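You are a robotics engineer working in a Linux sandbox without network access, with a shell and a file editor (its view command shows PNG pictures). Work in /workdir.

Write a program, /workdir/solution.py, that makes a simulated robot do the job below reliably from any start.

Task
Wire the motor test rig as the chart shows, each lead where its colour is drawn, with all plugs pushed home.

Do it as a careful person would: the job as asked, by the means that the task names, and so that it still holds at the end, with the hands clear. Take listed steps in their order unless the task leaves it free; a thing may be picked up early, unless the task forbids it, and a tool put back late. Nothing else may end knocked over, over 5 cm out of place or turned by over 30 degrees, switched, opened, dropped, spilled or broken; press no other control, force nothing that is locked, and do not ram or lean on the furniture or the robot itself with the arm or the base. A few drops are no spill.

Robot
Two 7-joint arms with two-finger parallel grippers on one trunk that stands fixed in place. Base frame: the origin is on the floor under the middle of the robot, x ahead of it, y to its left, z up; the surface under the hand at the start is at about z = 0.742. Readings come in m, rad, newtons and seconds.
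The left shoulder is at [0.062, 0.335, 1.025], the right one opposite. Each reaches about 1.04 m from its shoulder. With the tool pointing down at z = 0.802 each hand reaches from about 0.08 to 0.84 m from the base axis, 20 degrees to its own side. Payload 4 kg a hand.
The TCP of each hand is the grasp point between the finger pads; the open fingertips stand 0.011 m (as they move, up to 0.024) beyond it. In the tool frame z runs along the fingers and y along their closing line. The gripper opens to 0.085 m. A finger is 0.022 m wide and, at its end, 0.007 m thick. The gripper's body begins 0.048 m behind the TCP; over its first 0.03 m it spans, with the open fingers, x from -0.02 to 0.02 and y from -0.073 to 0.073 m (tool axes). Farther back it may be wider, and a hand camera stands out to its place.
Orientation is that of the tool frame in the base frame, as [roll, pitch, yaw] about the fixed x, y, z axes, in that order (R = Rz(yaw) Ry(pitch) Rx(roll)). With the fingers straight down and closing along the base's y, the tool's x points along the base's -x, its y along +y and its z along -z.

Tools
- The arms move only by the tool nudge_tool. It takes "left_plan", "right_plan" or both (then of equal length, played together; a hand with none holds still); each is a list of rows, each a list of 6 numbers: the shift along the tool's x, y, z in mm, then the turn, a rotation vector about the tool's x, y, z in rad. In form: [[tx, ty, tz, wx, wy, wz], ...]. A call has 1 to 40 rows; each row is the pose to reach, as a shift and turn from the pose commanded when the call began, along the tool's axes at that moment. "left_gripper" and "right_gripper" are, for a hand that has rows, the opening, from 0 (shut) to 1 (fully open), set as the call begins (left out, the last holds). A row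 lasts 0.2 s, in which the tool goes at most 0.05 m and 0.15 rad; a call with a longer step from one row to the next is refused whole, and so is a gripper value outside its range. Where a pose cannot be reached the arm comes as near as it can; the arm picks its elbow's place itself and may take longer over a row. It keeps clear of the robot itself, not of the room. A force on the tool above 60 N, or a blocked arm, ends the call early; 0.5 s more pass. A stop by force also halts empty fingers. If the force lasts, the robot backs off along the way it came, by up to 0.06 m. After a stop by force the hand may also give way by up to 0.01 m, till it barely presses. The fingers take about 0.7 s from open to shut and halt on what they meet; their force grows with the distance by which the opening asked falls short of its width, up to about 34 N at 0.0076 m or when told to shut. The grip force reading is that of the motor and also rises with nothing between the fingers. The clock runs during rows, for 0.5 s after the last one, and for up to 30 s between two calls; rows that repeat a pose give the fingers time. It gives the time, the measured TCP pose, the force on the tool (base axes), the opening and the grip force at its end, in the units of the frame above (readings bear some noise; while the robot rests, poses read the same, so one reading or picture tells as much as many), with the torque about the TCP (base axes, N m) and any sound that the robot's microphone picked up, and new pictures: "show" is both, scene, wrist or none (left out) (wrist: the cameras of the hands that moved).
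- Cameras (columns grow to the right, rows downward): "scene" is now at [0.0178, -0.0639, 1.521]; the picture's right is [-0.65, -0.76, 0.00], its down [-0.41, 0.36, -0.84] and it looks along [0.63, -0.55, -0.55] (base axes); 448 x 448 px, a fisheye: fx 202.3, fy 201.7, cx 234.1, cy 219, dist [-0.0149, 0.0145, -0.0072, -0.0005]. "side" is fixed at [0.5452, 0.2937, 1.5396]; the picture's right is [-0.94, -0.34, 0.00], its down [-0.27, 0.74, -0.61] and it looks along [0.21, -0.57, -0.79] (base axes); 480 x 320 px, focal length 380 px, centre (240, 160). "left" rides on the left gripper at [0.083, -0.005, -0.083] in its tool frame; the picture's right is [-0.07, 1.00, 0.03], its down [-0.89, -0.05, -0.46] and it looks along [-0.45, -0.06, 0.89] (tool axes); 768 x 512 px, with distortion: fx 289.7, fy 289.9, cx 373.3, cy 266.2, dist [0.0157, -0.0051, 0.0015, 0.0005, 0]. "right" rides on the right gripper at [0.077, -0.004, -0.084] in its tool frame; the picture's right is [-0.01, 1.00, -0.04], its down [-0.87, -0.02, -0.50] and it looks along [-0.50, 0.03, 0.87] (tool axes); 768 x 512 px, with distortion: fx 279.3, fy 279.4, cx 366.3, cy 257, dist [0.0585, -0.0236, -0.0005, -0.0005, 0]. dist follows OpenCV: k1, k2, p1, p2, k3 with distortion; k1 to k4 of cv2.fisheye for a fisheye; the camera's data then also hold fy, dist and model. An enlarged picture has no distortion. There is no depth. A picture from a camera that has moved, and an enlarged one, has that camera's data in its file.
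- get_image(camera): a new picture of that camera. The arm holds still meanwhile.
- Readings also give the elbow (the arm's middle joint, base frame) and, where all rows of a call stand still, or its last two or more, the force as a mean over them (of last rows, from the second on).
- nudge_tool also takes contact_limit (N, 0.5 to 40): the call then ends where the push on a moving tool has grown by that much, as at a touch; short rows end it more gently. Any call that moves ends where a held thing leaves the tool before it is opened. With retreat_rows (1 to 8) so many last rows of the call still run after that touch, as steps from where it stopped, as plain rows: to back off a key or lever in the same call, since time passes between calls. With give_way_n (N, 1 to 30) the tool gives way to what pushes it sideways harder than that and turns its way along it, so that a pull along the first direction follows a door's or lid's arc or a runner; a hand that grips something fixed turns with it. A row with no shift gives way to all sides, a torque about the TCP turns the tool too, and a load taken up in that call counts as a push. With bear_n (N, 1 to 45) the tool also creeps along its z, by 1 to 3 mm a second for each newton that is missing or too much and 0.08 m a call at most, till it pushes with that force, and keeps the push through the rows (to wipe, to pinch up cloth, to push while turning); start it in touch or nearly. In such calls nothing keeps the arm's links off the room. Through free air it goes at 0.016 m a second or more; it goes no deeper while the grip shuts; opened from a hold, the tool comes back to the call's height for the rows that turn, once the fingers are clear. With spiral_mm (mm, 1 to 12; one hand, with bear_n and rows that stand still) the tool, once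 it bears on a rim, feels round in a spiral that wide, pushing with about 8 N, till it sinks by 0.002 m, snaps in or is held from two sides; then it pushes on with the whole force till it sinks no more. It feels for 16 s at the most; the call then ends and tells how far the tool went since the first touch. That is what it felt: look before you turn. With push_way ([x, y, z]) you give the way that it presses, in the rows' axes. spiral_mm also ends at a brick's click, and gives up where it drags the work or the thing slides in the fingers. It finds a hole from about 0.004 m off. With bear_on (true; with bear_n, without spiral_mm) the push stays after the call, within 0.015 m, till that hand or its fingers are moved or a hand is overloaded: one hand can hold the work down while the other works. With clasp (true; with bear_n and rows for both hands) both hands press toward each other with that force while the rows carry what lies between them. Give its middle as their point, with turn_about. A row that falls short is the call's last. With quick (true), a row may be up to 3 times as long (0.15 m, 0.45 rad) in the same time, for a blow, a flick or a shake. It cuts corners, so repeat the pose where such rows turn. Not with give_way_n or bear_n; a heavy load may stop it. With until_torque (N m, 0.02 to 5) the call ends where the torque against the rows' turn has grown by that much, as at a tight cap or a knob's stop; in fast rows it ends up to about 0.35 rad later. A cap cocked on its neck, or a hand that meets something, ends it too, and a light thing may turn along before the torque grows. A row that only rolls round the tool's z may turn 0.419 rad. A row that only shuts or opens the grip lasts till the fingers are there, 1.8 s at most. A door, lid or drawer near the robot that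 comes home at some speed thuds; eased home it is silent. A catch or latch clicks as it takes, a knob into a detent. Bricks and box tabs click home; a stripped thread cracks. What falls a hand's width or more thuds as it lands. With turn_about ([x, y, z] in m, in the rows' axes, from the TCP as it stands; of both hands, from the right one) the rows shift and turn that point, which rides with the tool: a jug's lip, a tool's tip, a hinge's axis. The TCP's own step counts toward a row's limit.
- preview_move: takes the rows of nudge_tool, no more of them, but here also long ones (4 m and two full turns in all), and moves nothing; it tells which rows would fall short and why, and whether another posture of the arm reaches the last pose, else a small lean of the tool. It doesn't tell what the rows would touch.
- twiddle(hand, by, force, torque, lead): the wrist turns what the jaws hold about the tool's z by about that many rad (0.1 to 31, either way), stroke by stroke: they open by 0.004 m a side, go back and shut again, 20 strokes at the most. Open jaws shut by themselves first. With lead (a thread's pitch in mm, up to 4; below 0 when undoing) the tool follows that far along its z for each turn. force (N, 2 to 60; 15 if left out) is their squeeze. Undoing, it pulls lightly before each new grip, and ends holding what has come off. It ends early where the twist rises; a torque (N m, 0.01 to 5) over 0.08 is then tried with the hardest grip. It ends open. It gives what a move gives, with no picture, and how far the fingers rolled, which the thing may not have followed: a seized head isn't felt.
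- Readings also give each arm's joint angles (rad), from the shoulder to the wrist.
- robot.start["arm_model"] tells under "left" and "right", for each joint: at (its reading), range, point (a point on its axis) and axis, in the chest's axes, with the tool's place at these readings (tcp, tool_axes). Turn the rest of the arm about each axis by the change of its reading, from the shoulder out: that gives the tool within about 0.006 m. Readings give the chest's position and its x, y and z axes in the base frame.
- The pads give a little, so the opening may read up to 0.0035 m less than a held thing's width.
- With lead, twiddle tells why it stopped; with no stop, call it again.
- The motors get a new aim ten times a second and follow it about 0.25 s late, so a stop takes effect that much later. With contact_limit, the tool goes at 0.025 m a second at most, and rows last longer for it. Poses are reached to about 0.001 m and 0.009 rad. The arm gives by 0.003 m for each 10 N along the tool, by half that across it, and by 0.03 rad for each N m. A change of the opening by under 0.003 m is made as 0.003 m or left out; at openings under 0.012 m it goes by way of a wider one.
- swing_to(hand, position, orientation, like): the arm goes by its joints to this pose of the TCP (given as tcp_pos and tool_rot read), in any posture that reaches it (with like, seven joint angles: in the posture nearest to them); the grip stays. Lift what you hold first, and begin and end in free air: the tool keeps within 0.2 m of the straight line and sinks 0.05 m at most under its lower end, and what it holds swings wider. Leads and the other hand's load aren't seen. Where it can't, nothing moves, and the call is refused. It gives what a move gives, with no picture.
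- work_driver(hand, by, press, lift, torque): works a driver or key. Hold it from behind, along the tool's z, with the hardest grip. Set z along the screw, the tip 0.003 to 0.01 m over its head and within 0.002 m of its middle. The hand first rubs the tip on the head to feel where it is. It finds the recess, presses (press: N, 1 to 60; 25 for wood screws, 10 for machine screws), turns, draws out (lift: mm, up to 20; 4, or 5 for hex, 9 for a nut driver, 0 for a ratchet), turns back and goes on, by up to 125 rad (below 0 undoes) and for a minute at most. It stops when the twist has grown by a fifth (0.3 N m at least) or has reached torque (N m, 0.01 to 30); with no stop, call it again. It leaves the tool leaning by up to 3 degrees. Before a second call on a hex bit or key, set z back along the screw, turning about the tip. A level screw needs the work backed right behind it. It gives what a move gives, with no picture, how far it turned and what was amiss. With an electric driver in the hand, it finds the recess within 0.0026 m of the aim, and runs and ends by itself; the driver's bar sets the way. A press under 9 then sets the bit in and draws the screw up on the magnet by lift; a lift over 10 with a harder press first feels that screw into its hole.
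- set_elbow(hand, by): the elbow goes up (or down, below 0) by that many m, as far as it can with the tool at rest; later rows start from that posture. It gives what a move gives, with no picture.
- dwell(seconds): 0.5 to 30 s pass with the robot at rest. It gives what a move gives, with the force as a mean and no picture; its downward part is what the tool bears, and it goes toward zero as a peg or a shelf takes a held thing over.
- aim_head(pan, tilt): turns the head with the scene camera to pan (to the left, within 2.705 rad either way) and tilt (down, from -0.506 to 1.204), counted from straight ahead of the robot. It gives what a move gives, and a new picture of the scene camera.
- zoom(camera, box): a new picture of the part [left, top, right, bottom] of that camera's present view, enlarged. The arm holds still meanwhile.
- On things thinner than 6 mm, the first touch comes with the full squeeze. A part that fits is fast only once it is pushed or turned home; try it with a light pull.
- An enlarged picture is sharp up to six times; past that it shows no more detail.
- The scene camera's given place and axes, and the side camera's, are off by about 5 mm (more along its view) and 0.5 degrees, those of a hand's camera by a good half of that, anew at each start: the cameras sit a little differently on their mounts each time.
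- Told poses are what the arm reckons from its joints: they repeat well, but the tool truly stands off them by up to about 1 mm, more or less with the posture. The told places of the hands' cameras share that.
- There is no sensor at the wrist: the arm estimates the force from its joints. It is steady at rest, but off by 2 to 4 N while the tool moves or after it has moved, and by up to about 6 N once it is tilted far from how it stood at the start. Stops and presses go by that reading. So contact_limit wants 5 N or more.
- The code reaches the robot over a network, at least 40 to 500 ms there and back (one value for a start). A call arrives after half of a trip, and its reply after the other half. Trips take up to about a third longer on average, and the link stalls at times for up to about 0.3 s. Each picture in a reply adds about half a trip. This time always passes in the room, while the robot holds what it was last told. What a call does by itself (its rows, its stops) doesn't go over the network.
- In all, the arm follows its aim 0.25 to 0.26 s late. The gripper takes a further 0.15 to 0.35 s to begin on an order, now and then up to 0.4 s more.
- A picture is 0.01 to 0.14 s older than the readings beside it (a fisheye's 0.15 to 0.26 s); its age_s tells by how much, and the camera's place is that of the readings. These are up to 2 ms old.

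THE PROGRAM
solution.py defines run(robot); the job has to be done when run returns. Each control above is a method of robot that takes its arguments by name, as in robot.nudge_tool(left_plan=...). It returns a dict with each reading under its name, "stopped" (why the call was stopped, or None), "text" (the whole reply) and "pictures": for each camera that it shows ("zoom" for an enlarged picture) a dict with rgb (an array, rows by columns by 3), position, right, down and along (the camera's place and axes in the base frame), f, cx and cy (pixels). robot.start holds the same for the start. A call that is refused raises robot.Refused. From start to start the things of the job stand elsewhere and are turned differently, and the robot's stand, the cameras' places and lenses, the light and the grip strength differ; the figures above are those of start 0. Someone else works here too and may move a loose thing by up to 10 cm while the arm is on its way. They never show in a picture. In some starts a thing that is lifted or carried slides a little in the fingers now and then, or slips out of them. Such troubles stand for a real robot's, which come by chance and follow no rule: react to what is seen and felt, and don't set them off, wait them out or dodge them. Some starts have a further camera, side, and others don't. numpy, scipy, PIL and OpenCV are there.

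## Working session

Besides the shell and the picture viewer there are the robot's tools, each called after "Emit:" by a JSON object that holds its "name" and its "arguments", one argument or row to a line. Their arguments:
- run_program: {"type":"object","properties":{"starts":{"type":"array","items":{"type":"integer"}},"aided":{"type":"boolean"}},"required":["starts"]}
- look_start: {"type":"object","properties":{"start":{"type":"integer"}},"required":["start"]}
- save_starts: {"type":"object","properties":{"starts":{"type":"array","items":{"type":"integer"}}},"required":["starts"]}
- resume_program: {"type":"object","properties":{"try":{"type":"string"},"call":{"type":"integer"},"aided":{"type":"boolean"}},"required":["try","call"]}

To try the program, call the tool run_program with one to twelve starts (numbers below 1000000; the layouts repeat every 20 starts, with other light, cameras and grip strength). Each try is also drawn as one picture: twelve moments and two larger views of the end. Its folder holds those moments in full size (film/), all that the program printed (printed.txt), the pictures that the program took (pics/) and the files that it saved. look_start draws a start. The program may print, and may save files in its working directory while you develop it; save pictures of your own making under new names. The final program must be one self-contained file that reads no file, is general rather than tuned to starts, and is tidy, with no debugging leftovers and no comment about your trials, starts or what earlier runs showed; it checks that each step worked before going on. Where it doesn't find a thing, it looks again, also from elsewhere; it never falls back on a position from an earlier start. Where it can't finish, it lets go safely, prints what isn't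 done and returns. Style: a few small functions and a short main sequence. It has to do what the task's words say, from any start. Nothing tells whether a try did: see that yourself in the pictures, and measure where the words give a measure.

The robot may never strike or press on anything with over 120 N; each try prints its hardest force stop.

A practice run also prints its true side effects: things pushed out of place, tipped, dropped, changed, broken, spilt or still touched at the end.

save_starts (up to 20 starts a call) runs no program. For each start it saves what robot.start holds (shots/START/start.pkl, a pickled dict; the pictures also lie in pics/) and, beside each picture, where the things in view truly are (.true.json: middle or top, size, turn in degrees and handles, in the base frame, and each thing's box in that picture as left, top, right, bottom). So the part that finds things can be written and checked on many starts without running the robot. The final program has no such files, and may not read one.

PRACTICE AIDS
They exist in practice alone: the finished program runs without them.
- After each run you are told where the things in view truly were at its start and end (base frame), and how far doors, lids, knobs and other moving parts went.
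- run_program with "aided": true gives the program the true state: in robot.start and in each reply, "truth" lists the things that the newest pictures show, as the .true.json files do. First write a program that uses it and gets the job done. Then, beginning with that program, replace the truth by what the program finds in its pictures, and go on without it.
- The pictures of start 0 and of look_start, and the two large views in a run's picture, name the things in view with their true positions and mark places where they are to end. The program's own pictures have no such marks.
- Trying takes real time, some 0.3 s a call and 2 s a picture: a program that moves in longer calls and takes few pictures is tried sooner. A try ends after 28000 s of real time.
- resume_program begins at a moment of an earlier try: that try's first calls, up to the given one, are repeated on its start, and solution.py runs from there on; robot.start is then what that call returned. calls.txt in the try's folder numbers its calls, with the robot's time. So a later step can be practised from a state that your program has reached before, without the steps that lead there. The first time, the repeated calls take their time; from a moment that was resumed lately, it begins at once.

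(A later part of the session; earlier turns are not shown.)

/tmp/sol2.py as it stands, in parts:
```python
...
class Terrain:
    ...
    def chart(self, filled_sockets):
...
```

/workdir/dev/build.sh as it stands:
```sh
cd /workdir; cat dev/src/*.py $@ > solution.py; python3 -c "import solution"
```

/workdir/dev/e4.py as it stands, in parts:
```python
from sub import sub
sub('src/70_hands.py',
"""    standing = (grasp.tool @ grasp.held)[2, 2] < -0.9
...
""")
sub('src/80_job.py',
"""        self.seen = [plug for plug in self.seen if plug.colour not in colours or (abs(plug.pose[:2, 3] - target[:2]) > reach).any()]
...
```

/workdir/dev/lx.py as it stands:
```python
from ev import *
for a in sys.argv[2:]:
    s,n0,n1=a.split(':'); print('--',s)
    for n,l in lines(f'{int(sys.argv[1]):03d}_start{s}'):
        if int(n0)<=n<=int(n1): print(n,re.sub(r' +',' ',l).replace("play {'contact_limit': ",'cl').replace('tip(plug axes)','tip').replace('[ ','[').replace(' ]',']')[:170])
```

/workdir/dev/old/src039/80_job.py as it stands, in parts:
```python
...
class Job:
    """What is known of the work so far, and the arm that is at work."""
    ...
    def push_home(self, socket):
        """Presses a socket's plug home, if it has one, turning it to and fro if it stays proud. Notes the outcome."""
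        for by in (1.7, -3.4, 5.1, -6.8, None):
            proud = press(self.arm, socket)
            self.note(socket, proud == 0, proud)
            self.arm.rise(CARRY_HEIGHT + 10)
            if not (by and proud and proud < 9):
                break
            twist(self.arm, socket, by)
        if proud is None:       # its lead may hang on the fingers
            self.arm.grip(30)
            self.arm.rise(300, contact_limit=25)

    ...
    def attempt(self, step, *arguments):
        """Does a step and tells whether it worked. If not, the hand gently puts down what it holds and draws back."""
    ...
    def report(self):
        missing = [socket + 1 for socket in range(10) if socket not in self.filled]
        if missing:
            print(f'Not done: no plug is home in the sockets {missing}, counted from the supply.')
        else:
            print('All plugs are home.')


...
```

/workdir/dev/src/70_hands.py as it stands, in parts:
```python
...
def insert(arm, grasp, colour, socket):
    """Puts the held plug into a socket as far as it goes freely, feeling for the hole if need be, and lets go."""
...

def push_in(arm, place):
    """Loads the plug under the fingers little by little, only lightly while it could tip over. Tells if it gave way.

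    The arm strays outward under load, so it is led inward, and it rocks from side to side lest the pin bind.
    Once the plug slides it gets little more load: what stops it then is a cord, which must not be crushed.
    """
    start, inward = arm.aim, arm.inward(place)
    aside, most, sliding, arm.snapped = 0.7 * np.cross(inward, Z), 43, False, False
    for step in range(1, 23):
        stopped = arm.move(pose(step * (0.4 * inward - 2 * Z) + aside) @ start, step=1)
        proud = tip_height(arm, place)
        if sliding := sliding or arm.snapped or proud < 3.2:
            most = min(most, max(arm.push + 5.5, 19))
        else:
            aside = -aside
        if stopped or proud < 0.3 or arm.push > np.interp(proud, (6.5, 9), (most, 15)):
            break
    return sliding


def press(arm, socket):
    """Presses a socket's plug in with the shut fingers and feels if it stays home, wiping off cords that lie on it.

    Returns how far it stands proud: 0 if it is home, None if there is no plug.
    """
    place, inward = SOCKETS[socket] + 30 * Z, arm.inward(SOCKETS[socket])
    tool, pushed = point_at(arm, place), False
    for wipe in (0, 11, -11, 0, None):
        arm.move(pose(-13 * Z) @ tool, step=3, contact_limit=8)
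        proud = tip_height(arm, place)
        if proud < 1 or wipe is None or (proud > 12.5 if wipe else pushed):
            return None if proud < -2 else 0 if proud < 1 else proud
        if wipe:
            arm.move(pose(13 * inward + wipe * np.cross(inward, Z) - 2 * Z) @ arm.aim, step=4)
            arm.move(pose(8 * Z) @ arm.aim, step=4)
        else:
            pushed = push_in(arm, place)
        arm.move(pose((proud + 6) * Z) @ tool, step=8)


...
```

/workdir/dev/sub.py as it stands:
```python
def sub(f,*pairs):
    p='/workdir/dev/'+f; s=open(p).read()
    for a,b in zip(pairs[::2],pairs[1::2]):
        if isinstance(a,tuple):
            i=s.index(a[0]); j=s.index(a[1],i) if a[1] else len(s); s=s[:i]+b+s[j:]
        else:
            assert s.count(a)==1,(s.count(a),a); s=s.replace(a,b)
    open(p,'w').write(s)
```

View /workdir/view/a.png

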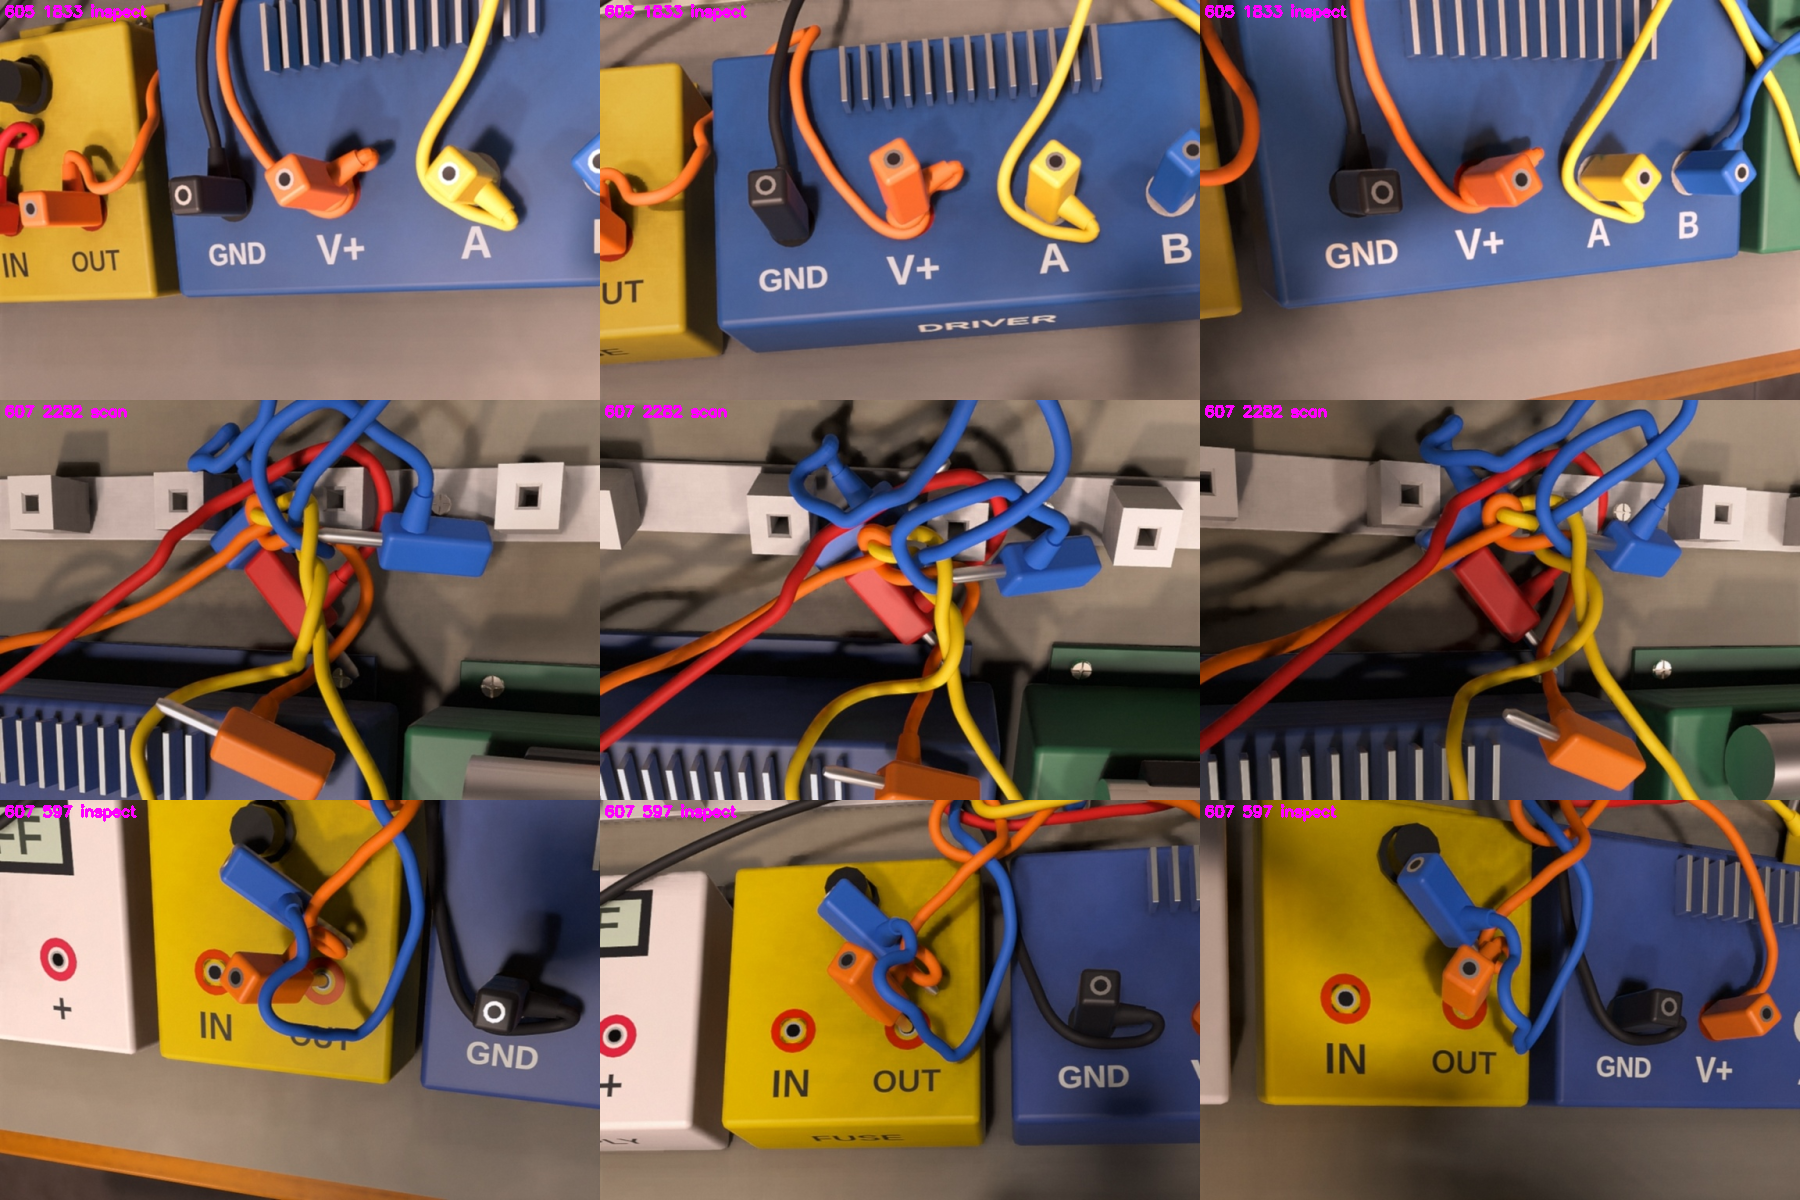

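```bash
cd /workdir/dev; cat > /tmp/e.py <<'EOF'
import sys; sys.path.insert(0,'/workdir/dev')
from sub import sub
sub('src/70_hands.py',
"def push_in(arm, place):","def push_in(arm, place, low):",
"""    Once the plug slides it gets little more load: what stops it then is a cord, which must not be crushed.
""","""    Once the plug snaps in or stands that low, it gets little more load, lest a cord under it be crushed.
""",
"arm.snapped or proud < 3.2:","arm.snapped or proud < low:",
"def press(arm, socket):","def press(arm, socket, firm):",
"""    Returns how far it stands proud: 0 if it is home, None if there is no plug.
""","""    Only a firm press gives its whole force to a plug that is nearly home and does not budge.
    Returns how far the plug stands proud: 0 if it is home, None if there is no plug.
""",
"pushed = push_in(arm, place)","pushed = push_in(arm, place, min(proud - 0.8, 3.2) if firm else 3.2)")
sub('src/80_job.py',
"""        for by in (1.7, -3.4, 5.1, -6.8, None):
            proud = press(self.arm, socket)
""","""        for turns, by in enumerate((1.7, -3.4, 5.1, -6.8, None)):
            proud = press(self.arm, socket, firm=turns > 1)
""")
EOF
python3 /tmp/e.py; awk 'length>120' src/*.py; sed -n 1282,1290p ../runs/039_start612/calls.txt | tr '\n' ';'; python3 lx.py 039 612:1280:1290 | cut -c1-120; python3 - <<'EOF'
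import pickle
f=open('/workdir/runs/039_start612/ev.pkl','rb')
while True:
    e=pickle.load(f)
    if e['n']>300: break
    if e['kind']=='cal' and e['side']=='right': rig=e['rig']
open('/workdir/dev/x3.py','w').write(f'''
test = 1
def _run(robot):
    job = Job(robot); arm = job.arm = job.arms[1]; arm.rig = np.array({rig.tolist()}); arm.shut = True
    job.chart = np.array([0, 1, 1, 2, 0, 2, 3, 4, 3, 4]); job.filled = set(range(10)); job.terrain.chart(job.filled)
    job.attempt(job.push_home, 1); job.attempt(job.push_home, 1); job.report()
''')
EOF
sh build.sh dev/dbg.py dev/x3.py
```

```text
1282 2711.7 s nudge_tool;1283 2714.3 s nudge_tool;1284 2715.4 s nudge_tool;1285 2718.2 s nudge_tool;1286 2719.3 s nudge_tool;1287 2720.5 s nudge_tool;1288 2721.5 s nudge_tool;1289 2724.2 s nudge_tool;1290 2725.5 s nudge_tool;-- 612
1281 cl8} TOUCH at [73.1 -0.6 93.9] d [0.1 -0.6 13.1] F [-0.9 -0. 0.8] w 0.0
1281 PRESS 6 0 h 0.1 True
1285 cl8} TOUCH at [-219.9 0.2 93.8] d [0.1 0.2 13.] F [0.2 -0.9 0.8] w 0.0
1285 PRESS 0 0 h -0.0 True
1289 cl8} TOUCH at [-179.9 -0. 96.6] d [0.1 -0. 15.8] F [0.7 -0.8 1.4] w 0.0
```

Emit:
{"name": "resume_program", "arguments": {
  "try": "039_start612",
  "call": 1286
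}}

```text
start 612: the program ran to its end; ended at 2809 s after 0 calls; force stops 13, the hardest at 121 N; side effects: none; picture: runs/040_start612/film.png
truly, at the start (base frame, m): black lead middle [0.843, -0.056, 0.745]; black plug middle [0.784, -0.003, 0.743], turned 104.0 degrees; black plug middle [0.775, -0.165, 0.743], turned 61.0 degrees; red lead middle [0.714, -0.19, 0.746]; red plug middle [0.695, -0.33, 0.743], turned -36.0 degrees; red plug middle [0.725, -0.146, 0.765], turned -91.0 degrees; orange lead middle [0.725, -0.139, 0.752]; orange plug middle [0.76, -0.273, 0.744], turned -149.0 degrees; orange plug middle [0.688, -0.029, 0.745], turned -1.0 degrees; yellow lead middle [0.781, -0.508, 0.746]; yellow plug middle [0.701, -0.493, 0.744], turned 178.0 degrees; yellow plug middle [0.705, -0.543, 0.744], turned 114.0 degrees; blue lead middle [0.678, -0.411, 0.745]; blue plug middle [0.64, -0.499, 0.744], turned 123.0 degrees; blue plug middle [0.691, -0.292, 0.743], turned 153.0 degrees; knurled nut middle [0.557, 0.159, 0.745], turned -92.0 degrees
truly, at the end (base frame, m): black lead middle [0.843, -0.055, 0.745]; black plug middle [0.784, -0.003, 0.743], turned 102.0 degrees; black plug middle [0.776, -0.165, 0.743], turned -92.0 degrees; red lead middle [0.672, -0.216, 0.764]; red plug middle [0.692, -0.364, 0.747], turned -119.0 degrees; red plug middle [0.603, -0.108, 0.784], turned -128.0 degrees; orange lead middle [0.641, -0.402, 0.784]; orange plug middle [0.701, -0.423, 0.749], turned -58.0 degrees; orange plug middle [0.674, -0.326, 0.764], turned -159.0 degrees; yellow lead middle [0.703, -0.433, 0.77]; yellow plug middle [0.691, -0.495, 0.744], turned 13.0 degrees; yellow plug middle [0.599, -0.403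, 0.788], turned -137.0 degrees; blue lead middle [0.673, -0.424, 0.747]; blue plug middle [0.643, -0.503, 0.745], turned 109.0 degrees; blue plug middle [0.678, -0.333, 0.746], turned -1.0 degrees; knurled nut middle [0.557, 0.159, 0.745], turned -92.0 degrees
99129458456092, 0.0, 597.7745844050862], [-0.999912945845609, -0.013194723580129238, 0.0, -220.74971890319034], [0.0, 0.0, 0.9999999999999998, 737.7391084078649], [0.0, 0.0, 0.0, 1.0]]); arm.shut = True
  File "solution.py", line 1423, in new
    r = old(*a, **k)
  File "solution.py", line 1179, in __init__
    self.arms = [Arm(robot, side, self.terrain) for side in ('left', 'right')]
                 ~~~^^^^^^^^^^^^^^^^^^^^^^^^^^^
  File "solution.py", line 239, in __init__
    self.lens = View(robot.start['pictures'][side])
                     ~~~~~~~~~~~~~~~~~~~~~~~^^^^^^
KeyError: 'left'

sim 0 real 0 cpu 2
```

```bash
cd /workdir; sh dev/build.sh; mkdir -p dev/old/src041; cp dev/src/*.py dev/old/src041/; cp solution.py dev/old/solution041.py; diff <(cat dev/old/src039/*.py) solution.py; awk 'length>120' solution.py; grep -n "open(\|print(\|_log\|test" solution.py
```

```text
1084c1084
< def push_in(arm, place):
---
> def push_in(arm, place, low):
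1088c1088
<     Once the plug slides it gets little more load: what stops it then is a cord, which must not be crushed.
---
>     Once the plug snaps in or stands that low, it gets little more load, lest a cord under it be crushed.
1095c1095
<         if sliding := sliding or arm.snapped or proud < 3.2:
---
>         if sliding := sliding or arm.snapped or proud < low:
1104c1104
< def press(arm, socket):
---
> def press(arm, socket, firm):
1107c1107,1108
<     Returns how far it stands proud: 0 if it is home, None if there is no plug.
---
>     Only a firm press gives its whole force to a plug that is nearly home and does not budge.
>     Returns how far the plug stands proud: 0 if it is home, None if there is no plug.
1120c1121
<             pushed = push_in(arm, place)
---
>             pushed = push_in(arm, place, min(proud - 0.8, 3.2) if firm else 3.2)
1327,1328c1328,1329
<         for by in (1.7, -3.4, 5.1, -6.8, None):
<             proud = press(self.arm, socket)
---
>         for turns, by in enumerate((1.7, -3.4, 5.1, -6.8, None)):
>             proud = press(self.arm, socket, firm=turns > 1)
1:"""Wires the motor test rig as its chart shows.
1396:            print(f'Not done: no plug is home in the sockets {missing}, counted from the supply.')
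1398:            print('All plugs are home.')
```

Emit:
{"name": "run_program", "arguments": {
  "starts": [700,701,702,703,704,705,706,707,708,709]
}}

```text
start 700: the program ran to its end; ended at 2153 s after 1068 calls; force stops 0; side effects: none; picture: runs/041_start700/film.png
truly, at the start (base frame, m): black lead middle [0.736, -0.054, 0.758]; black plug middle [0.731, -0.012, 0.748], turned -1.0 degrees; black plug middle [0.66, 0.023, 0.748], turned -87.0 degrees; red lead middle [0.717, -0.144, 0.751]; red plug middle [0.656, -0.129, 0.751], turned -2.0 degrees; red plug middle [0.655, -0.201, 0.751], turned 72.0 degrees; orange lead middle [0.694, -0.455, 0.75]; orange plug middle [0.704, -0.57, 0.748], turned -64.0 degrees; orange plug middle [0.637, -0.483, 0.748], turned 149.0 degrees; yellow lead middle [0.734, -0.382, 0.75]; yellow plug middle [0.642, -0.285, 0.751], turned 151.0 degrees; yellow plug middle [0.706, -0.52, 0.748], turned -93.0 degrees; blue lead middle [0.676, -0.526, 0.759]; blue plug middle [0.6, -0.548, 0.749], turned 114.0 degrees; blue plug middle [0.637, -0.536, 0.748], turned 159.0 degrees; knurled nut middle [0.561, 0.194, 0.749], turned -110.0 degrees
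truly, at the end (base frame, m): black lead middle [0.633, -0.144, 0.779]; black plug middle [0.585, -0.036, 0.788], turned -79.0 degrees; black plug middle [0.568, -0.244, 0.788], turned -97.0 degrees; red lead middle [0.622, -0.13, 0.811]; red plug middle [0.581, -0.074, 0.788], turned -52.0 degrees; red plug middle [0.576, -0.143, 0.788], turned -104.0 degrees; orange lead middle [0.623, -0.255, 0.788]; orange plug middle [0.565, -0.285, 0.788], turned -117.0 degrees; orange plug middle [0.572, -0.184, 0.788], turned -126.0 degrees; yellow lead middle [0.618, -0.422, 0.792]; yellow plug middle [0.553, -0.437, 0.788], turned -101.0 degrees; yellow plug middle [0.56, -0.332, 0.788], turned -138.0 degrees; blue lead middle [0.601, -0.438, 0.796]; blue plug middle [0.558, -0.371, 0.788], turned -122.0 degrees; blue plug middle [0.55, -0.477, 0.788], turned -107.0 degrees
All plugs are home.

start 701: the program ran to its end; ended at 2106 s after 1084 calls; force stops 1, the hardest at 60 N; side effects: none; picture: runs/041_start701/film.png
truly, at the start (base frame, m): black lead middle [0.863, 0.035, 0.746]; black plug middle [0.873, 0.116, 0.738], turned 50.0 degrees; black plug middle [0.813, 0.077, 0.738], turned 19.0 degrees; red lead middle [0.786, 0.003, 0.738]; red plug middle [0.712, 0.128, 0.739], turned 70.0 degrees; red plug middle [0.777, -0.117, 0.739], turned -167.0 degrees; orange lead middle [0.708, -0.188, 0.75]; orange plug middle [0.688, -0.276, 0.741], turned -8.0 degrees; orange plug middle [0.681, -0.143, 0.74], turned 24.0 degrees; yellow lead middle [0.718, -0.269, 0.739]; yellow plug middle [0.687, -0.101, 0.738], turned 120.0 degrees; yellow plug middle [0.691, -0.429, 0.741], turned -43.0 degrees; blue lead middle [0.784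, -0.299, 0.762]; blue plug middle [0.821, -0.328, 0.739], turned 108.0 degrees; blue plug middle [0.69, -0.234, 0.741], turned 25.0 degrees; knurled nut middle [0.587, 0.188, 0.74], turned -81.0 degrees
truly, at the end (base frame, m): black lead middle [0.638, -0.121, 0.789]; black plug middle [0.593, 0.026, 0.779], turned -164.0 degrees; black plug middle [0.604, -0.178, 0.779], turned -114.0 degrees; red lead middle [0.62, -0.028, 0.782]; red plug middle [0.593, -0.014, 0.778], turned 175.0 degrees; red plug middle [0.6, -0.075, 0.778], turned -87.0 degrees; orange lead middle [0.627, -0.216, 0.784]; orange plug middle [0.601, -0.117, 0.778], turned -120.0 degrees; orange plug middle [0.605, -0.22, 0.778], turned -139.0 degrees; yellow lead middle [0.667, -0.267, 0.77]; yellow plug middle [0.607, -0.265, 0.778], turned -125.0 degrees; yellow plug middle [0.61, -0.366, 0.779], turned -26.0 degrees; blue lead middle [0.667, -0.358, 0.791]; blue plug middle [0.614, -0.411, 0.778], turned -107.0 degrees; blue plug middle [0.608, -0.306, 0.778], turned -146.0 degrees
All plugs are home.

start 702: the program ran to its end; ended at 3053 s after 1662 calls; force stops 1, the hardest at 60 N; side effects: pressed on club counter with the arm or base; picture: runs/041_start702/film.png
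truly, at the start (base frame, m): black lead middle [0.865, -0.175, 0.737]; black plug middle [0.867, -0.233, 0.737], turned -108.0 degrees; black plug middle [0.828, -0.137, 0.737], turned 90.0 degrees; red lead middle [0.779, -0.262, 0.735]; red plug middle [0.761, -0.08, 0.737], turned -84.0 degrees; red plug middle [0.779, -0.431, 0.737], turned 17.0 degrees; orange lead middle [0.685, -0.439, 0.75]; orange plug middle [0.67, -0.353, 0.741], turned -119.0 degrees; orange plug middle [0.618, -0.539, 0.738], turned 67.0 degrees; yellow lead middle [0.748, -0.567, 0.75]; yellow plug middle [0.696, -0.512, 0.737], turned -115.0 degrees; yellow plug middle [0.696, -0.61, 0.737], turned 97.0 degrees; blue lead middle [0.691, -0.391, 0.743]; blue plug middle [0.749, -0.234, 0.737], turned 21.0 degrees; blue plug middle [0.622, -0.519, 0.751], turned 150.0 degrees; knurled nut middle [0.586, 0.127, 0.738], turned -142.0 degrees
truly, at the end (base frame, m): black lead middle [0.616, -0.239, 0.776]; black plug middle [0.571, -0.332, 0.777], turned 159.0 degrees; black plug middle [0.615, -0.126, 0.777], turned -105.0 degrees; red lead middle [0.654, -0.22, 0.779]; red plug middle [0.592, -0.233, 0.777], turned -177.0 degrees; red plug middle [0.607, -0.167, 0.777], turned -120.0 degrees; orange lead middle [0.594, -0.373, 0.784]; orange plug middle [0.562, -0.366, 0.777], turned 57.0 degrees; orange plug middle [0.588, -0.27, 0.777], turned -120.0 degrees; yellow lead middle [0.573, -0.466, 0.797]; yellow plug middle [0.539, -0.522, 0.777], turned -157.0 degrees; yellow plug middle [0.559, -0.417, 0.777], turned -152.0 degrees; blue lead middle [0.583, -0.489, 0.787]; blue plug middle [0.553, -0.455, 0.777], turned -123.0 degrees; blue plug middle [0.534, -0.558, 0.777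], turned -96.0 degrees
All plugs are home.

start 703: the program ran to its end; ended at 2199 s after 1042 calls; force stops 0; side effects: none; picture: runs/041_start703/film.png
truly, at the start (base frame, m): black lead middle [0.673, -0.303, 0.757]; black plug middle [0.688, -0.223, 0.743], turned -68.0 degrees; black plug middle [0.687, -0.349, 0.74], turned 2.0 degrees; red lead middle [0.808, -0.156, 0.747]; red plug middle [0.866, -0.11, 0.741], turned 50.0 degrees; red plug middle [0.854, -0.076, 0.742], turned -163.0 degrees; orange lead middle [0.801, -0.074, 0.738]; orange plug middle [0.748, -0.008, 0.74], turned 120.0 degrees; orange plug middle [0.759, -0.053, 0.741], turned 172.0 degrees; yellow lead middle [0.679, -0.574, 0.741]; yellow plug middle [0.644, -0.648, 0.745], turned -1.0 degrees; yellow plug middle [0.664, -0.577, 0.741], turned 81.0 degrees; blue lead middle [0.691, -0.56, 0.742]; blue plug middle [0.752, -0.506, 0.741], turned -79.0 degrees; blue plug middle [0.773, -0.587, 0.741], turned 20.0 degrees; crossbar middle [0.641, 0.346, 0.744], turned -118.0 degrees
truly, at the end (base frame, m): black lead middle [0.646, -0.233, 0.789]; black plug middle [0.601, -0.325, 0.78], turned -93.0 degrees; black plug middle [0.621, -0.122, 0.78], turned -144.0 degrees; red lead middle [0.589, -0.166, 0.787]; red plug middle [0.61, -0.22, 0.78], turned -39.0 degrees; red plug middle [0.614, -0.162, 0.78], turned 173.0 degrees; orange lead middle [0.609, -0.258, 0.788]; orange plug middle [0.595, -0.361, 0.78], turned -40.0 degrees; orange plug middle [0.607, -0.263, 0.78], turned -95.0 degrees; yellow lead middle [0.643, -0.446, 0.776]; yellow plug middle [0.58, -0.515, 0.781], turned -76.0 degrees; yellow plug middle [0.591, -0.412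, 0.78], turned -124.0 degrees; blue lead middle [0.646, -0.494, 0.788]; blue plug middle [0.576, -0.558, 0.78], turned -122.0 degrees; blue plug middle [0.586, -0.447, 0.78], turned -38.0 degrees
All plugs are home.

start 704: the program ran to its end; ended at 1676 s after 858 calls; force stops 0; side effects: none; picture: runs/041_start704/film.png
truly, at the start (base frame, m): black lead middle [0.629, 0.552, 0.752]; black plug middle [0.613, 0.556, 0.75], turned 157.0 degrees; black plug middle [0.622, 0.468, 0.75], turned -175.0 degrees; red lead middle [0.692, 0.457, 0.752]; red plug middle [0.671, 0.364, 0.75], turned -22.0 degrees; red plug middle [0.749, 0.394, 0.75], turned 125.0 degrees; orange lead middle [0.629, 0.439, 0.754]; orange plug middle [0.703, 0.307, 0.755], turned -7.0 degrees; orange plug middle [0.541, 0.574, 0.75], turned 17.0 degrees; yellow lead middle [0.75, 0.294, 0.755]; yellow plug middle [0.625, 0.329, 0.75], turned -30.0 degrees; yellow plug middle [0.819, 0.208, 0.75], turned -158.0 degrees; blue lead middle [0.87, 0.128, 0.748]; blue plug middle [0.916, 0.077, 0.75], turned -87.0 degrees; blue plug middle [0.837, 0.041, 0.75], turned -162.0 degrees; square pillar middle [0.475, 0.657, 0.811], turned -87.0 degrees
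truly, at the end (base frame, m): black lead middle [0.552, 0.319, 0.788]; black plug middle [0.455, 0.391, 0.79], turned -56.0 degrees; black plug middle [0.588, 0.229, 0.79], turned -112.0 degrees; red lead middle [0.548, 0.358, 0.794]; red plug middle [0.517, 0.305, 0.79], turned 146.0 degrees; red plug middle [0.481, 0.357, 0.79], turned -103.0 degrees; orange lead middle [0.6, 0.3, 0.786]; orange plug middle [0.614, 0.199, 0.79], turned -107.0 degrees; orange plug middle [0.549, 0.278, 0.79], turned -95.0 degrees; yellow lead middle [0.733, 0.145, 0.784]; yellow plug middle [0.644, 0.164, 0.79], turned -106.0 degrees; yellow plug middle [0.713, 0.081, 0.79], turned -114.0 degrees; blue lead middle [0.717, 0.084, 0.807]; blue plug middle [0.731, 0.051, 0.79], turned 101.0 degrees; blue plug middle [0.669, 0.132, 0.79], turned -118.0 degrees; square pillar middle [0.475, 0.657, 0.811], turned -87.0 degrees
All plugs are home.

start 705: the program ran to its end; ended at 2966 s after 1538 calls; force stops 0; side effects: none; picture: runs/041_start705/film.png
truly, at the start (base frame, m): black lead middle [0.726, -0.105, 0.751]; black plug middle [0.679, -0.17, 0.748], turned 179.0 degrees; black plug middle [0.68, -0.096, 0.744], turned -17.0 degrees; red lead middle [0.774, -0.138, 0.753]; red plug middle [0.752, -0.201, 0.744], turned -168.0 degrees; red plug middle [0.812, -0.185, 0.744], turned -156.0 degrees; orange lead middle [0.752, -0.137, 0.75]; orange plug middle [0.767, 0.013, 0.744], turned 2.0 degrees; orange plug middle [0.693, -0.238, 0.747], turned -21.0 degrees; yellow lead middle [0.76, -0.292, 0.75]; yellow plug middle [0.694, -0.296, 0.746], turned 3.0 degrees; yellow plug middle [0.722, -0.25, 0.747], turned -176.0 degrees; blue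 lead middle [0.805, -0.505, 0.746]; blue plug middle [0.789, -0.542, 0.748], turned 84.0 degrees; blue plug middle [0.795, -0.409, 0.745], turned -16.0 degrees; knurled nut middle [0.584, 0.133, 0.745], turned -54.0 degrees
truly, at the end (base frame, m): black lead middle [0.607, -0.159, 0.793]; black plug middle [0.596, -0.042, 0.784], turned -149.0 degrees; black plug middle [0.606, -0.241, 0.784], turned -8.0 degrees; red lead middle [0.666, -0.148, 0.779]; red plug middle [0.602, -0.146, 0.784], turned -134.0 degrees; red plug middle [0.6, -0.079, 0.784], turned -103.0 degrees; orange lead middle [0.617, -0.202, 0.784]; orange plug middle [0.611, -0.288, 0.784], turned -134.0 degrees; orange plug middle [0.605, -0.181, 0.784], turned -53.0 degrees; yellow lead middle [0.66, -0.414, 0.792]; yellow plug middle [0.62, -0.439, 0.784], turned -105.0 degrees; yellow plug middle [0.614, -0.332, 0.784], turned -106.0 degrees; blue lead middle [0.67, -0.463, 0.783]; blue plug middle [0.623, -0.479, 0.784], turned -106.0 degrees; blue plug middle [0.616, -0.373, 0.784], turned -116.0 degrees; crossbar middle [0.533, 0.385, 0.748], turned -73.0 degrees
All plugs are home.

start 706: the program ran to its end; ended at 1725 s after 831 calls; force stops 0; side effects: none; picture: runs/041_start706/film.png
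truly, at the start (base frame, m): black lead middle [0.706, -0.109, 0.75]; black plug middle [0.703, -0.18, 0.741], turned -3.0 degrees; black plug middle [0.696, -0.138, 0.741], turned 33.0 degrees; red lead middle [0.859, -0.007, 0.739]; red plug middle [0.824, 0.087, 0.741], turned 34.0 degrees; red plug middle [0.816, -0.041, 0.741], turned 25.0 degrees; orange lead middle [0.792, -0.217, 0.76]; orange plug middle [0.756, -0.217, 0.741], turned -162.0 degrees; orange plug middle [0.761, -0.279, 0.741], turned 160.0 degrees; yellow lead middle [0.816, -0.328, 0.746]; yellow plug middle [0.757, -0.322, 0.741], turned 2.0 degrees; yellow plug middle [0.755, -0.377, 0.741], turned 147.0 degrees; blue lead middle [0.809, -0.431, 0.751]; blue plug middle [0.787, -0.43, 0.744], turned 75.0 degrees; blue plug middle [0.711, -0.44, 0.741], turned 124.0 degrees; square pillar middle [0.726, 0.202, 0.802], turned -101.0 degrees
truly, at the end (base frame, m): black lead middle [0.62, -0.093, 0.792]; black plug middle [0.606, -0.175, 0.781], turned -133.0 degrees; black plug middle [0.598, 0.032, 0.781], turned -150.0 degrees; red lead middle [0.689, -0.034, 0.778]; red plug middle [0.604, -0.07, 0.781], turned -85.0 degrees; red plug middle [0.602, -0.005, 0.781], turned -93.0 degrees; orange lead middle [0.61, -0.145, 0.787]; orange plug middle [0.604, -0.113, 0.781], turned -143.0 degrees; orange plug middle [0.607, -0.215, 0.781], turned -143.0 degrees; yellow lead middle [0.678, -0.34, 0.78]; yellow plug middle [0.609, -0.261, 0.781], turned -140.0 degrees; yellow plug middle [0.613, -0.368, 0.781], turned -138.0 degrees; blue lead middle [0.665, -0.355, 0.789]; blue plug middle [0.611, -0.3, 0.781], turned -118.0 degrees; blue plug middle [0.615, -0.406, 0.781], turned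 -110.0 degrees; crossbar middle [0.566, 0.475, 0.745], turned -75.0 degrees
All plugs are home.

start 707: the program ran to its end; ended at 3323 s after 1679 calls; force stops 0; side effects: none; picture: runs/041_start707/film.png
truly, at the start (base frame, m): black lead middle [0.69, -0.101, 0.745]; black plug middle [0.623, 0.018, 0.738], turned 170.0 degrees; black plug middle [0.686, -0.208, 0.741], turned -114.0 degrees; red lead middle [0.724, -0.035, 0.738]; red plug middle [0.7, 0.04, 0.738], turned 129.0 degrees; red plug middle [0.762, -0.151, 0.738], turned -149.0 degrees; orange lead middle [0.695, -0.432, 0.741]; orange plug middle [0.682, -0.532, 0.739], turned 174.0 degrees; orange plug middle [0.641, -0.443, 0.739], turned 57.0 degrees; yellow lead middle [0.7, -0.482, 0.741]; yellow plug middle [0.647, -0.513, 0.738], turned 75.0 degrees; yellow plug middle [0.669, -0.585, 0.739], turned -110.0 degrees; blue lead middle [0.715, -0.469, 0.745]; blue plug middle [0.743, -0.423, 0.738], turned 117.0 degrees; blue plug middle [0.652, -0.548, 0.738], turned -177.0 degrees; knurled nut middle [0.554, 0.181, 0.74], turned -44.0 degrees
truly, at the end (base frame, m): black lead middle [0.598, -0.134, 0.784]; black plug middle [0.588, -0.033, 0.778], turned -36.0 degrees; black plug middle [0.57, -0.239, 0.778], turned -29.0 degrees; red lead middle [0.668, -0.109, 0.792]; red plug middle [0.586, -0.076, 0.778], turned -94.0 degrees; red plug middle [0.581, -0.141, 0.778], turned -101.0 degrees; orange lead middle [0.599, -0.301, 0.797]; orange plug middle [0.568, -0.284, 0.778], turned -123.0 degrees; orange plug middle [0.575, -0.184, 0.778], turned -157.0 degrees; yellow lead middle [0.579, -0.393, 0.792]; yellow plug middle [0.555, -0.433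, 0.778], turned -70.0 degrees; yellow plug middle [0.56, -0.332, 0.778], turned 177.0 degrees; blue lead middle [0.589, -0.393, 0.793]; blue plug middle [0.552, -0.475, 0.778], turned -98.0 degrees; blue plug middle [0.56, -0.365, 0.778], turned -45.0 degrees
All plugs are home.

start 708: the program ran to its end; ended at 1956 s after 1021 calls; force stops 0; side effects: none; picture: runs/041_start708/film.png
truly, at the start (base frame, m): black lead middle [0.867, -0.225, 0.751]; black plug middle [0.813, -0.263, 0.753], turned -128.0 degrees; black plug middle [0.885, -0.161, 0.753], turned 41.0 degrees; red lead middle [0.612, -0.478, 0.782]; red plug middle [0.734, -0.466, 0.753], turned -50.0 degrees; red plug middle [0.631, -0.546, 0.753], turned -11.0 degrees; orange lead middle [0.771, -0.302, 0.755]; orange plug middle [0.732, -0.369, 0.755], turned -48.0 degrees; orange plug middle [0.683, -0.32, 0.754], turned -12.0 degrees; yellow lead middle [0.676, -0.559, 0.752]; yellow plug middle [0.616, -0.636, 0.752], turned -148.0 degrees; blue lead middle [0.66, -0.606, 0.754]; blue plug middle [0.649, -0.5, 0.754], turned 4.0 degrees; blue plug middle [0.583, -0.731, 0.752], turned 72.0 degrees; knurled nut middle [0.615, 0.023, 0.754], turned -108.0 degrees
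truly, at the end (base frame, m): black lead middle [0.658, -0.311, 0.795]; black plug middle [0.628, -0.175, 0.792], turned -98.0 degrees; black plug middle [0.586, -0.377, 0.792], turned -98.0 degrees; red lead middle [0.646, -0.306, 0.784]; red plug middle [0.62, -0.214, 0.792], turned -103.0 degrees; red plug middle [0.607, -0.278, 0.792], turned -98.0 degrees; orange lead middle [0.645, -0.402, 0.809]; orange plug middle [0.598, -0.316, 0.792], turned -83.0 degrees; orange plug middle [0.577, -0.416, 0.793], turned -93.0 degrees; yellow lead middle [0.573, -0.493, 0.802]; yellow plug middle [0.568, -0.461, 0.793], turned -90.0 degrees; yellow plug middle [0.546, -0.564, 0.793], turned -69.0 degrees; blue lead middle [0.595, -0.557, 0.797]; blue plug middle [0.552, -0.501, 0.792], turned 107.0 degrees; blue plug middle [0.537, -0.607, 0.793], turned -129.0 degrees
All plugs are home.

start 709: the program ran to its end; ended at 1703 s after 911 calls; force stops 0; side effects: none; picture: runs/041_start709/film.png
truly, at the start (base frame, m): black lead middle [0.791, -0.158, 0.742]; black plug middle [0.802, -0.238, 0.745], turned -103.0 degrees; black plug middle [0.672, -0.159, 0.747], turned -118.0 degrees; red lead middle [0.828, -0.203, 0.742]; red plug middle [0.791, -0.155, 0.745], turned 143.0 degrees; red plug middle [0.779, -0.202, 0.744], turned 88.0 degrees; orange lead middle [0.732, -0.165, 0.743]; orange plug middle [0.777, -0.036, 0.744], turned 38.0 degrees; orange plug middle [0.724, -0.248, 0.744], turned -6.0 degrees; yellow lead middle [0.684, -0.507, 0.753]; yellow plug middle [0.603, -0.558, 0.744], turned -99.0 degrees; yellow plug middle [0.665, -0.585, 0.744], turned -133.0 degrees; blue lead middle [0.716, -0.405, 0.749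]; blue plug middle [0.662, -0.312, 0.744], turned -136.0 degrees; blue plug middle [0.751, -0.335, 0.744], turned 180.0 degrees; knurled nut middle [0.536, 0.151, 0.745], turned -127.0 degrees
truly, at the end (base frame, m): black lead middle [0.641, -0.172, 0.787]; black plug middle [0.579, -0.265, 0.784], turned -128.0 degrees; black plug middle [0.598, -0.056, 0.784], turned -99.0 degrees; red lead middle [0.635, -0.144, 0.787]; red plug middle [0.589, -0.161, 0.784], turned -96.0 degrees; red plug middle [0.592, -0.099, 0.784], turned -155.0 degrees; orange lead middle [0.63, -0.262, 0.774]; orange plug middle [0.585, -0.202, 0.784], turned -115.0 degrees; orange plug middle [0.573, -0.306, 0.784], turned -174.0 degrees; yellow lead middle [0.601, -0.416, 0.798]; yellow plug middle [0.563, -0.455, 0.784], turned -99.0 degrees; blue lead middle [0.577, -0.426, 0.8]; blue plug middle [0.563, -0.385, 0.784], turned 37.0 degrees; blue plug middle [0.56, -0.496, 0.784], turned -114.0 degrees
All plugs are home.
```

```bash
cd /workdir; cmp solution.py dev/old/solution041.py && echo same; wc solution.py; ls runs | tail -15; ls runs/041_start709 runs/041_start709/film; ls runs/041_start702
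```

```text
same
 1409  9367 72651 solution.py
039_start610
039_start612
039_start614
039_start619
040_start612
041_start700
041_start701
041_start702
041_start703
041_start704
041_start705
041_start706
041_start707
041_start708
041_start709
runs/041_start709:
calls.txt
film
film.png
pics
printed.txt
solution.py

runs/041_start709/film:
00_0s.png
01_42s.png
02_92s.png
03_152s.png
04_263s.png
05_416s.png
06_574s.png
07_749s.png
08_922s.png
09_1141s.png
10_1404s.png
11_1703s.png
calls.txt
film
film.png
pics
printed.txt
solution.py
```

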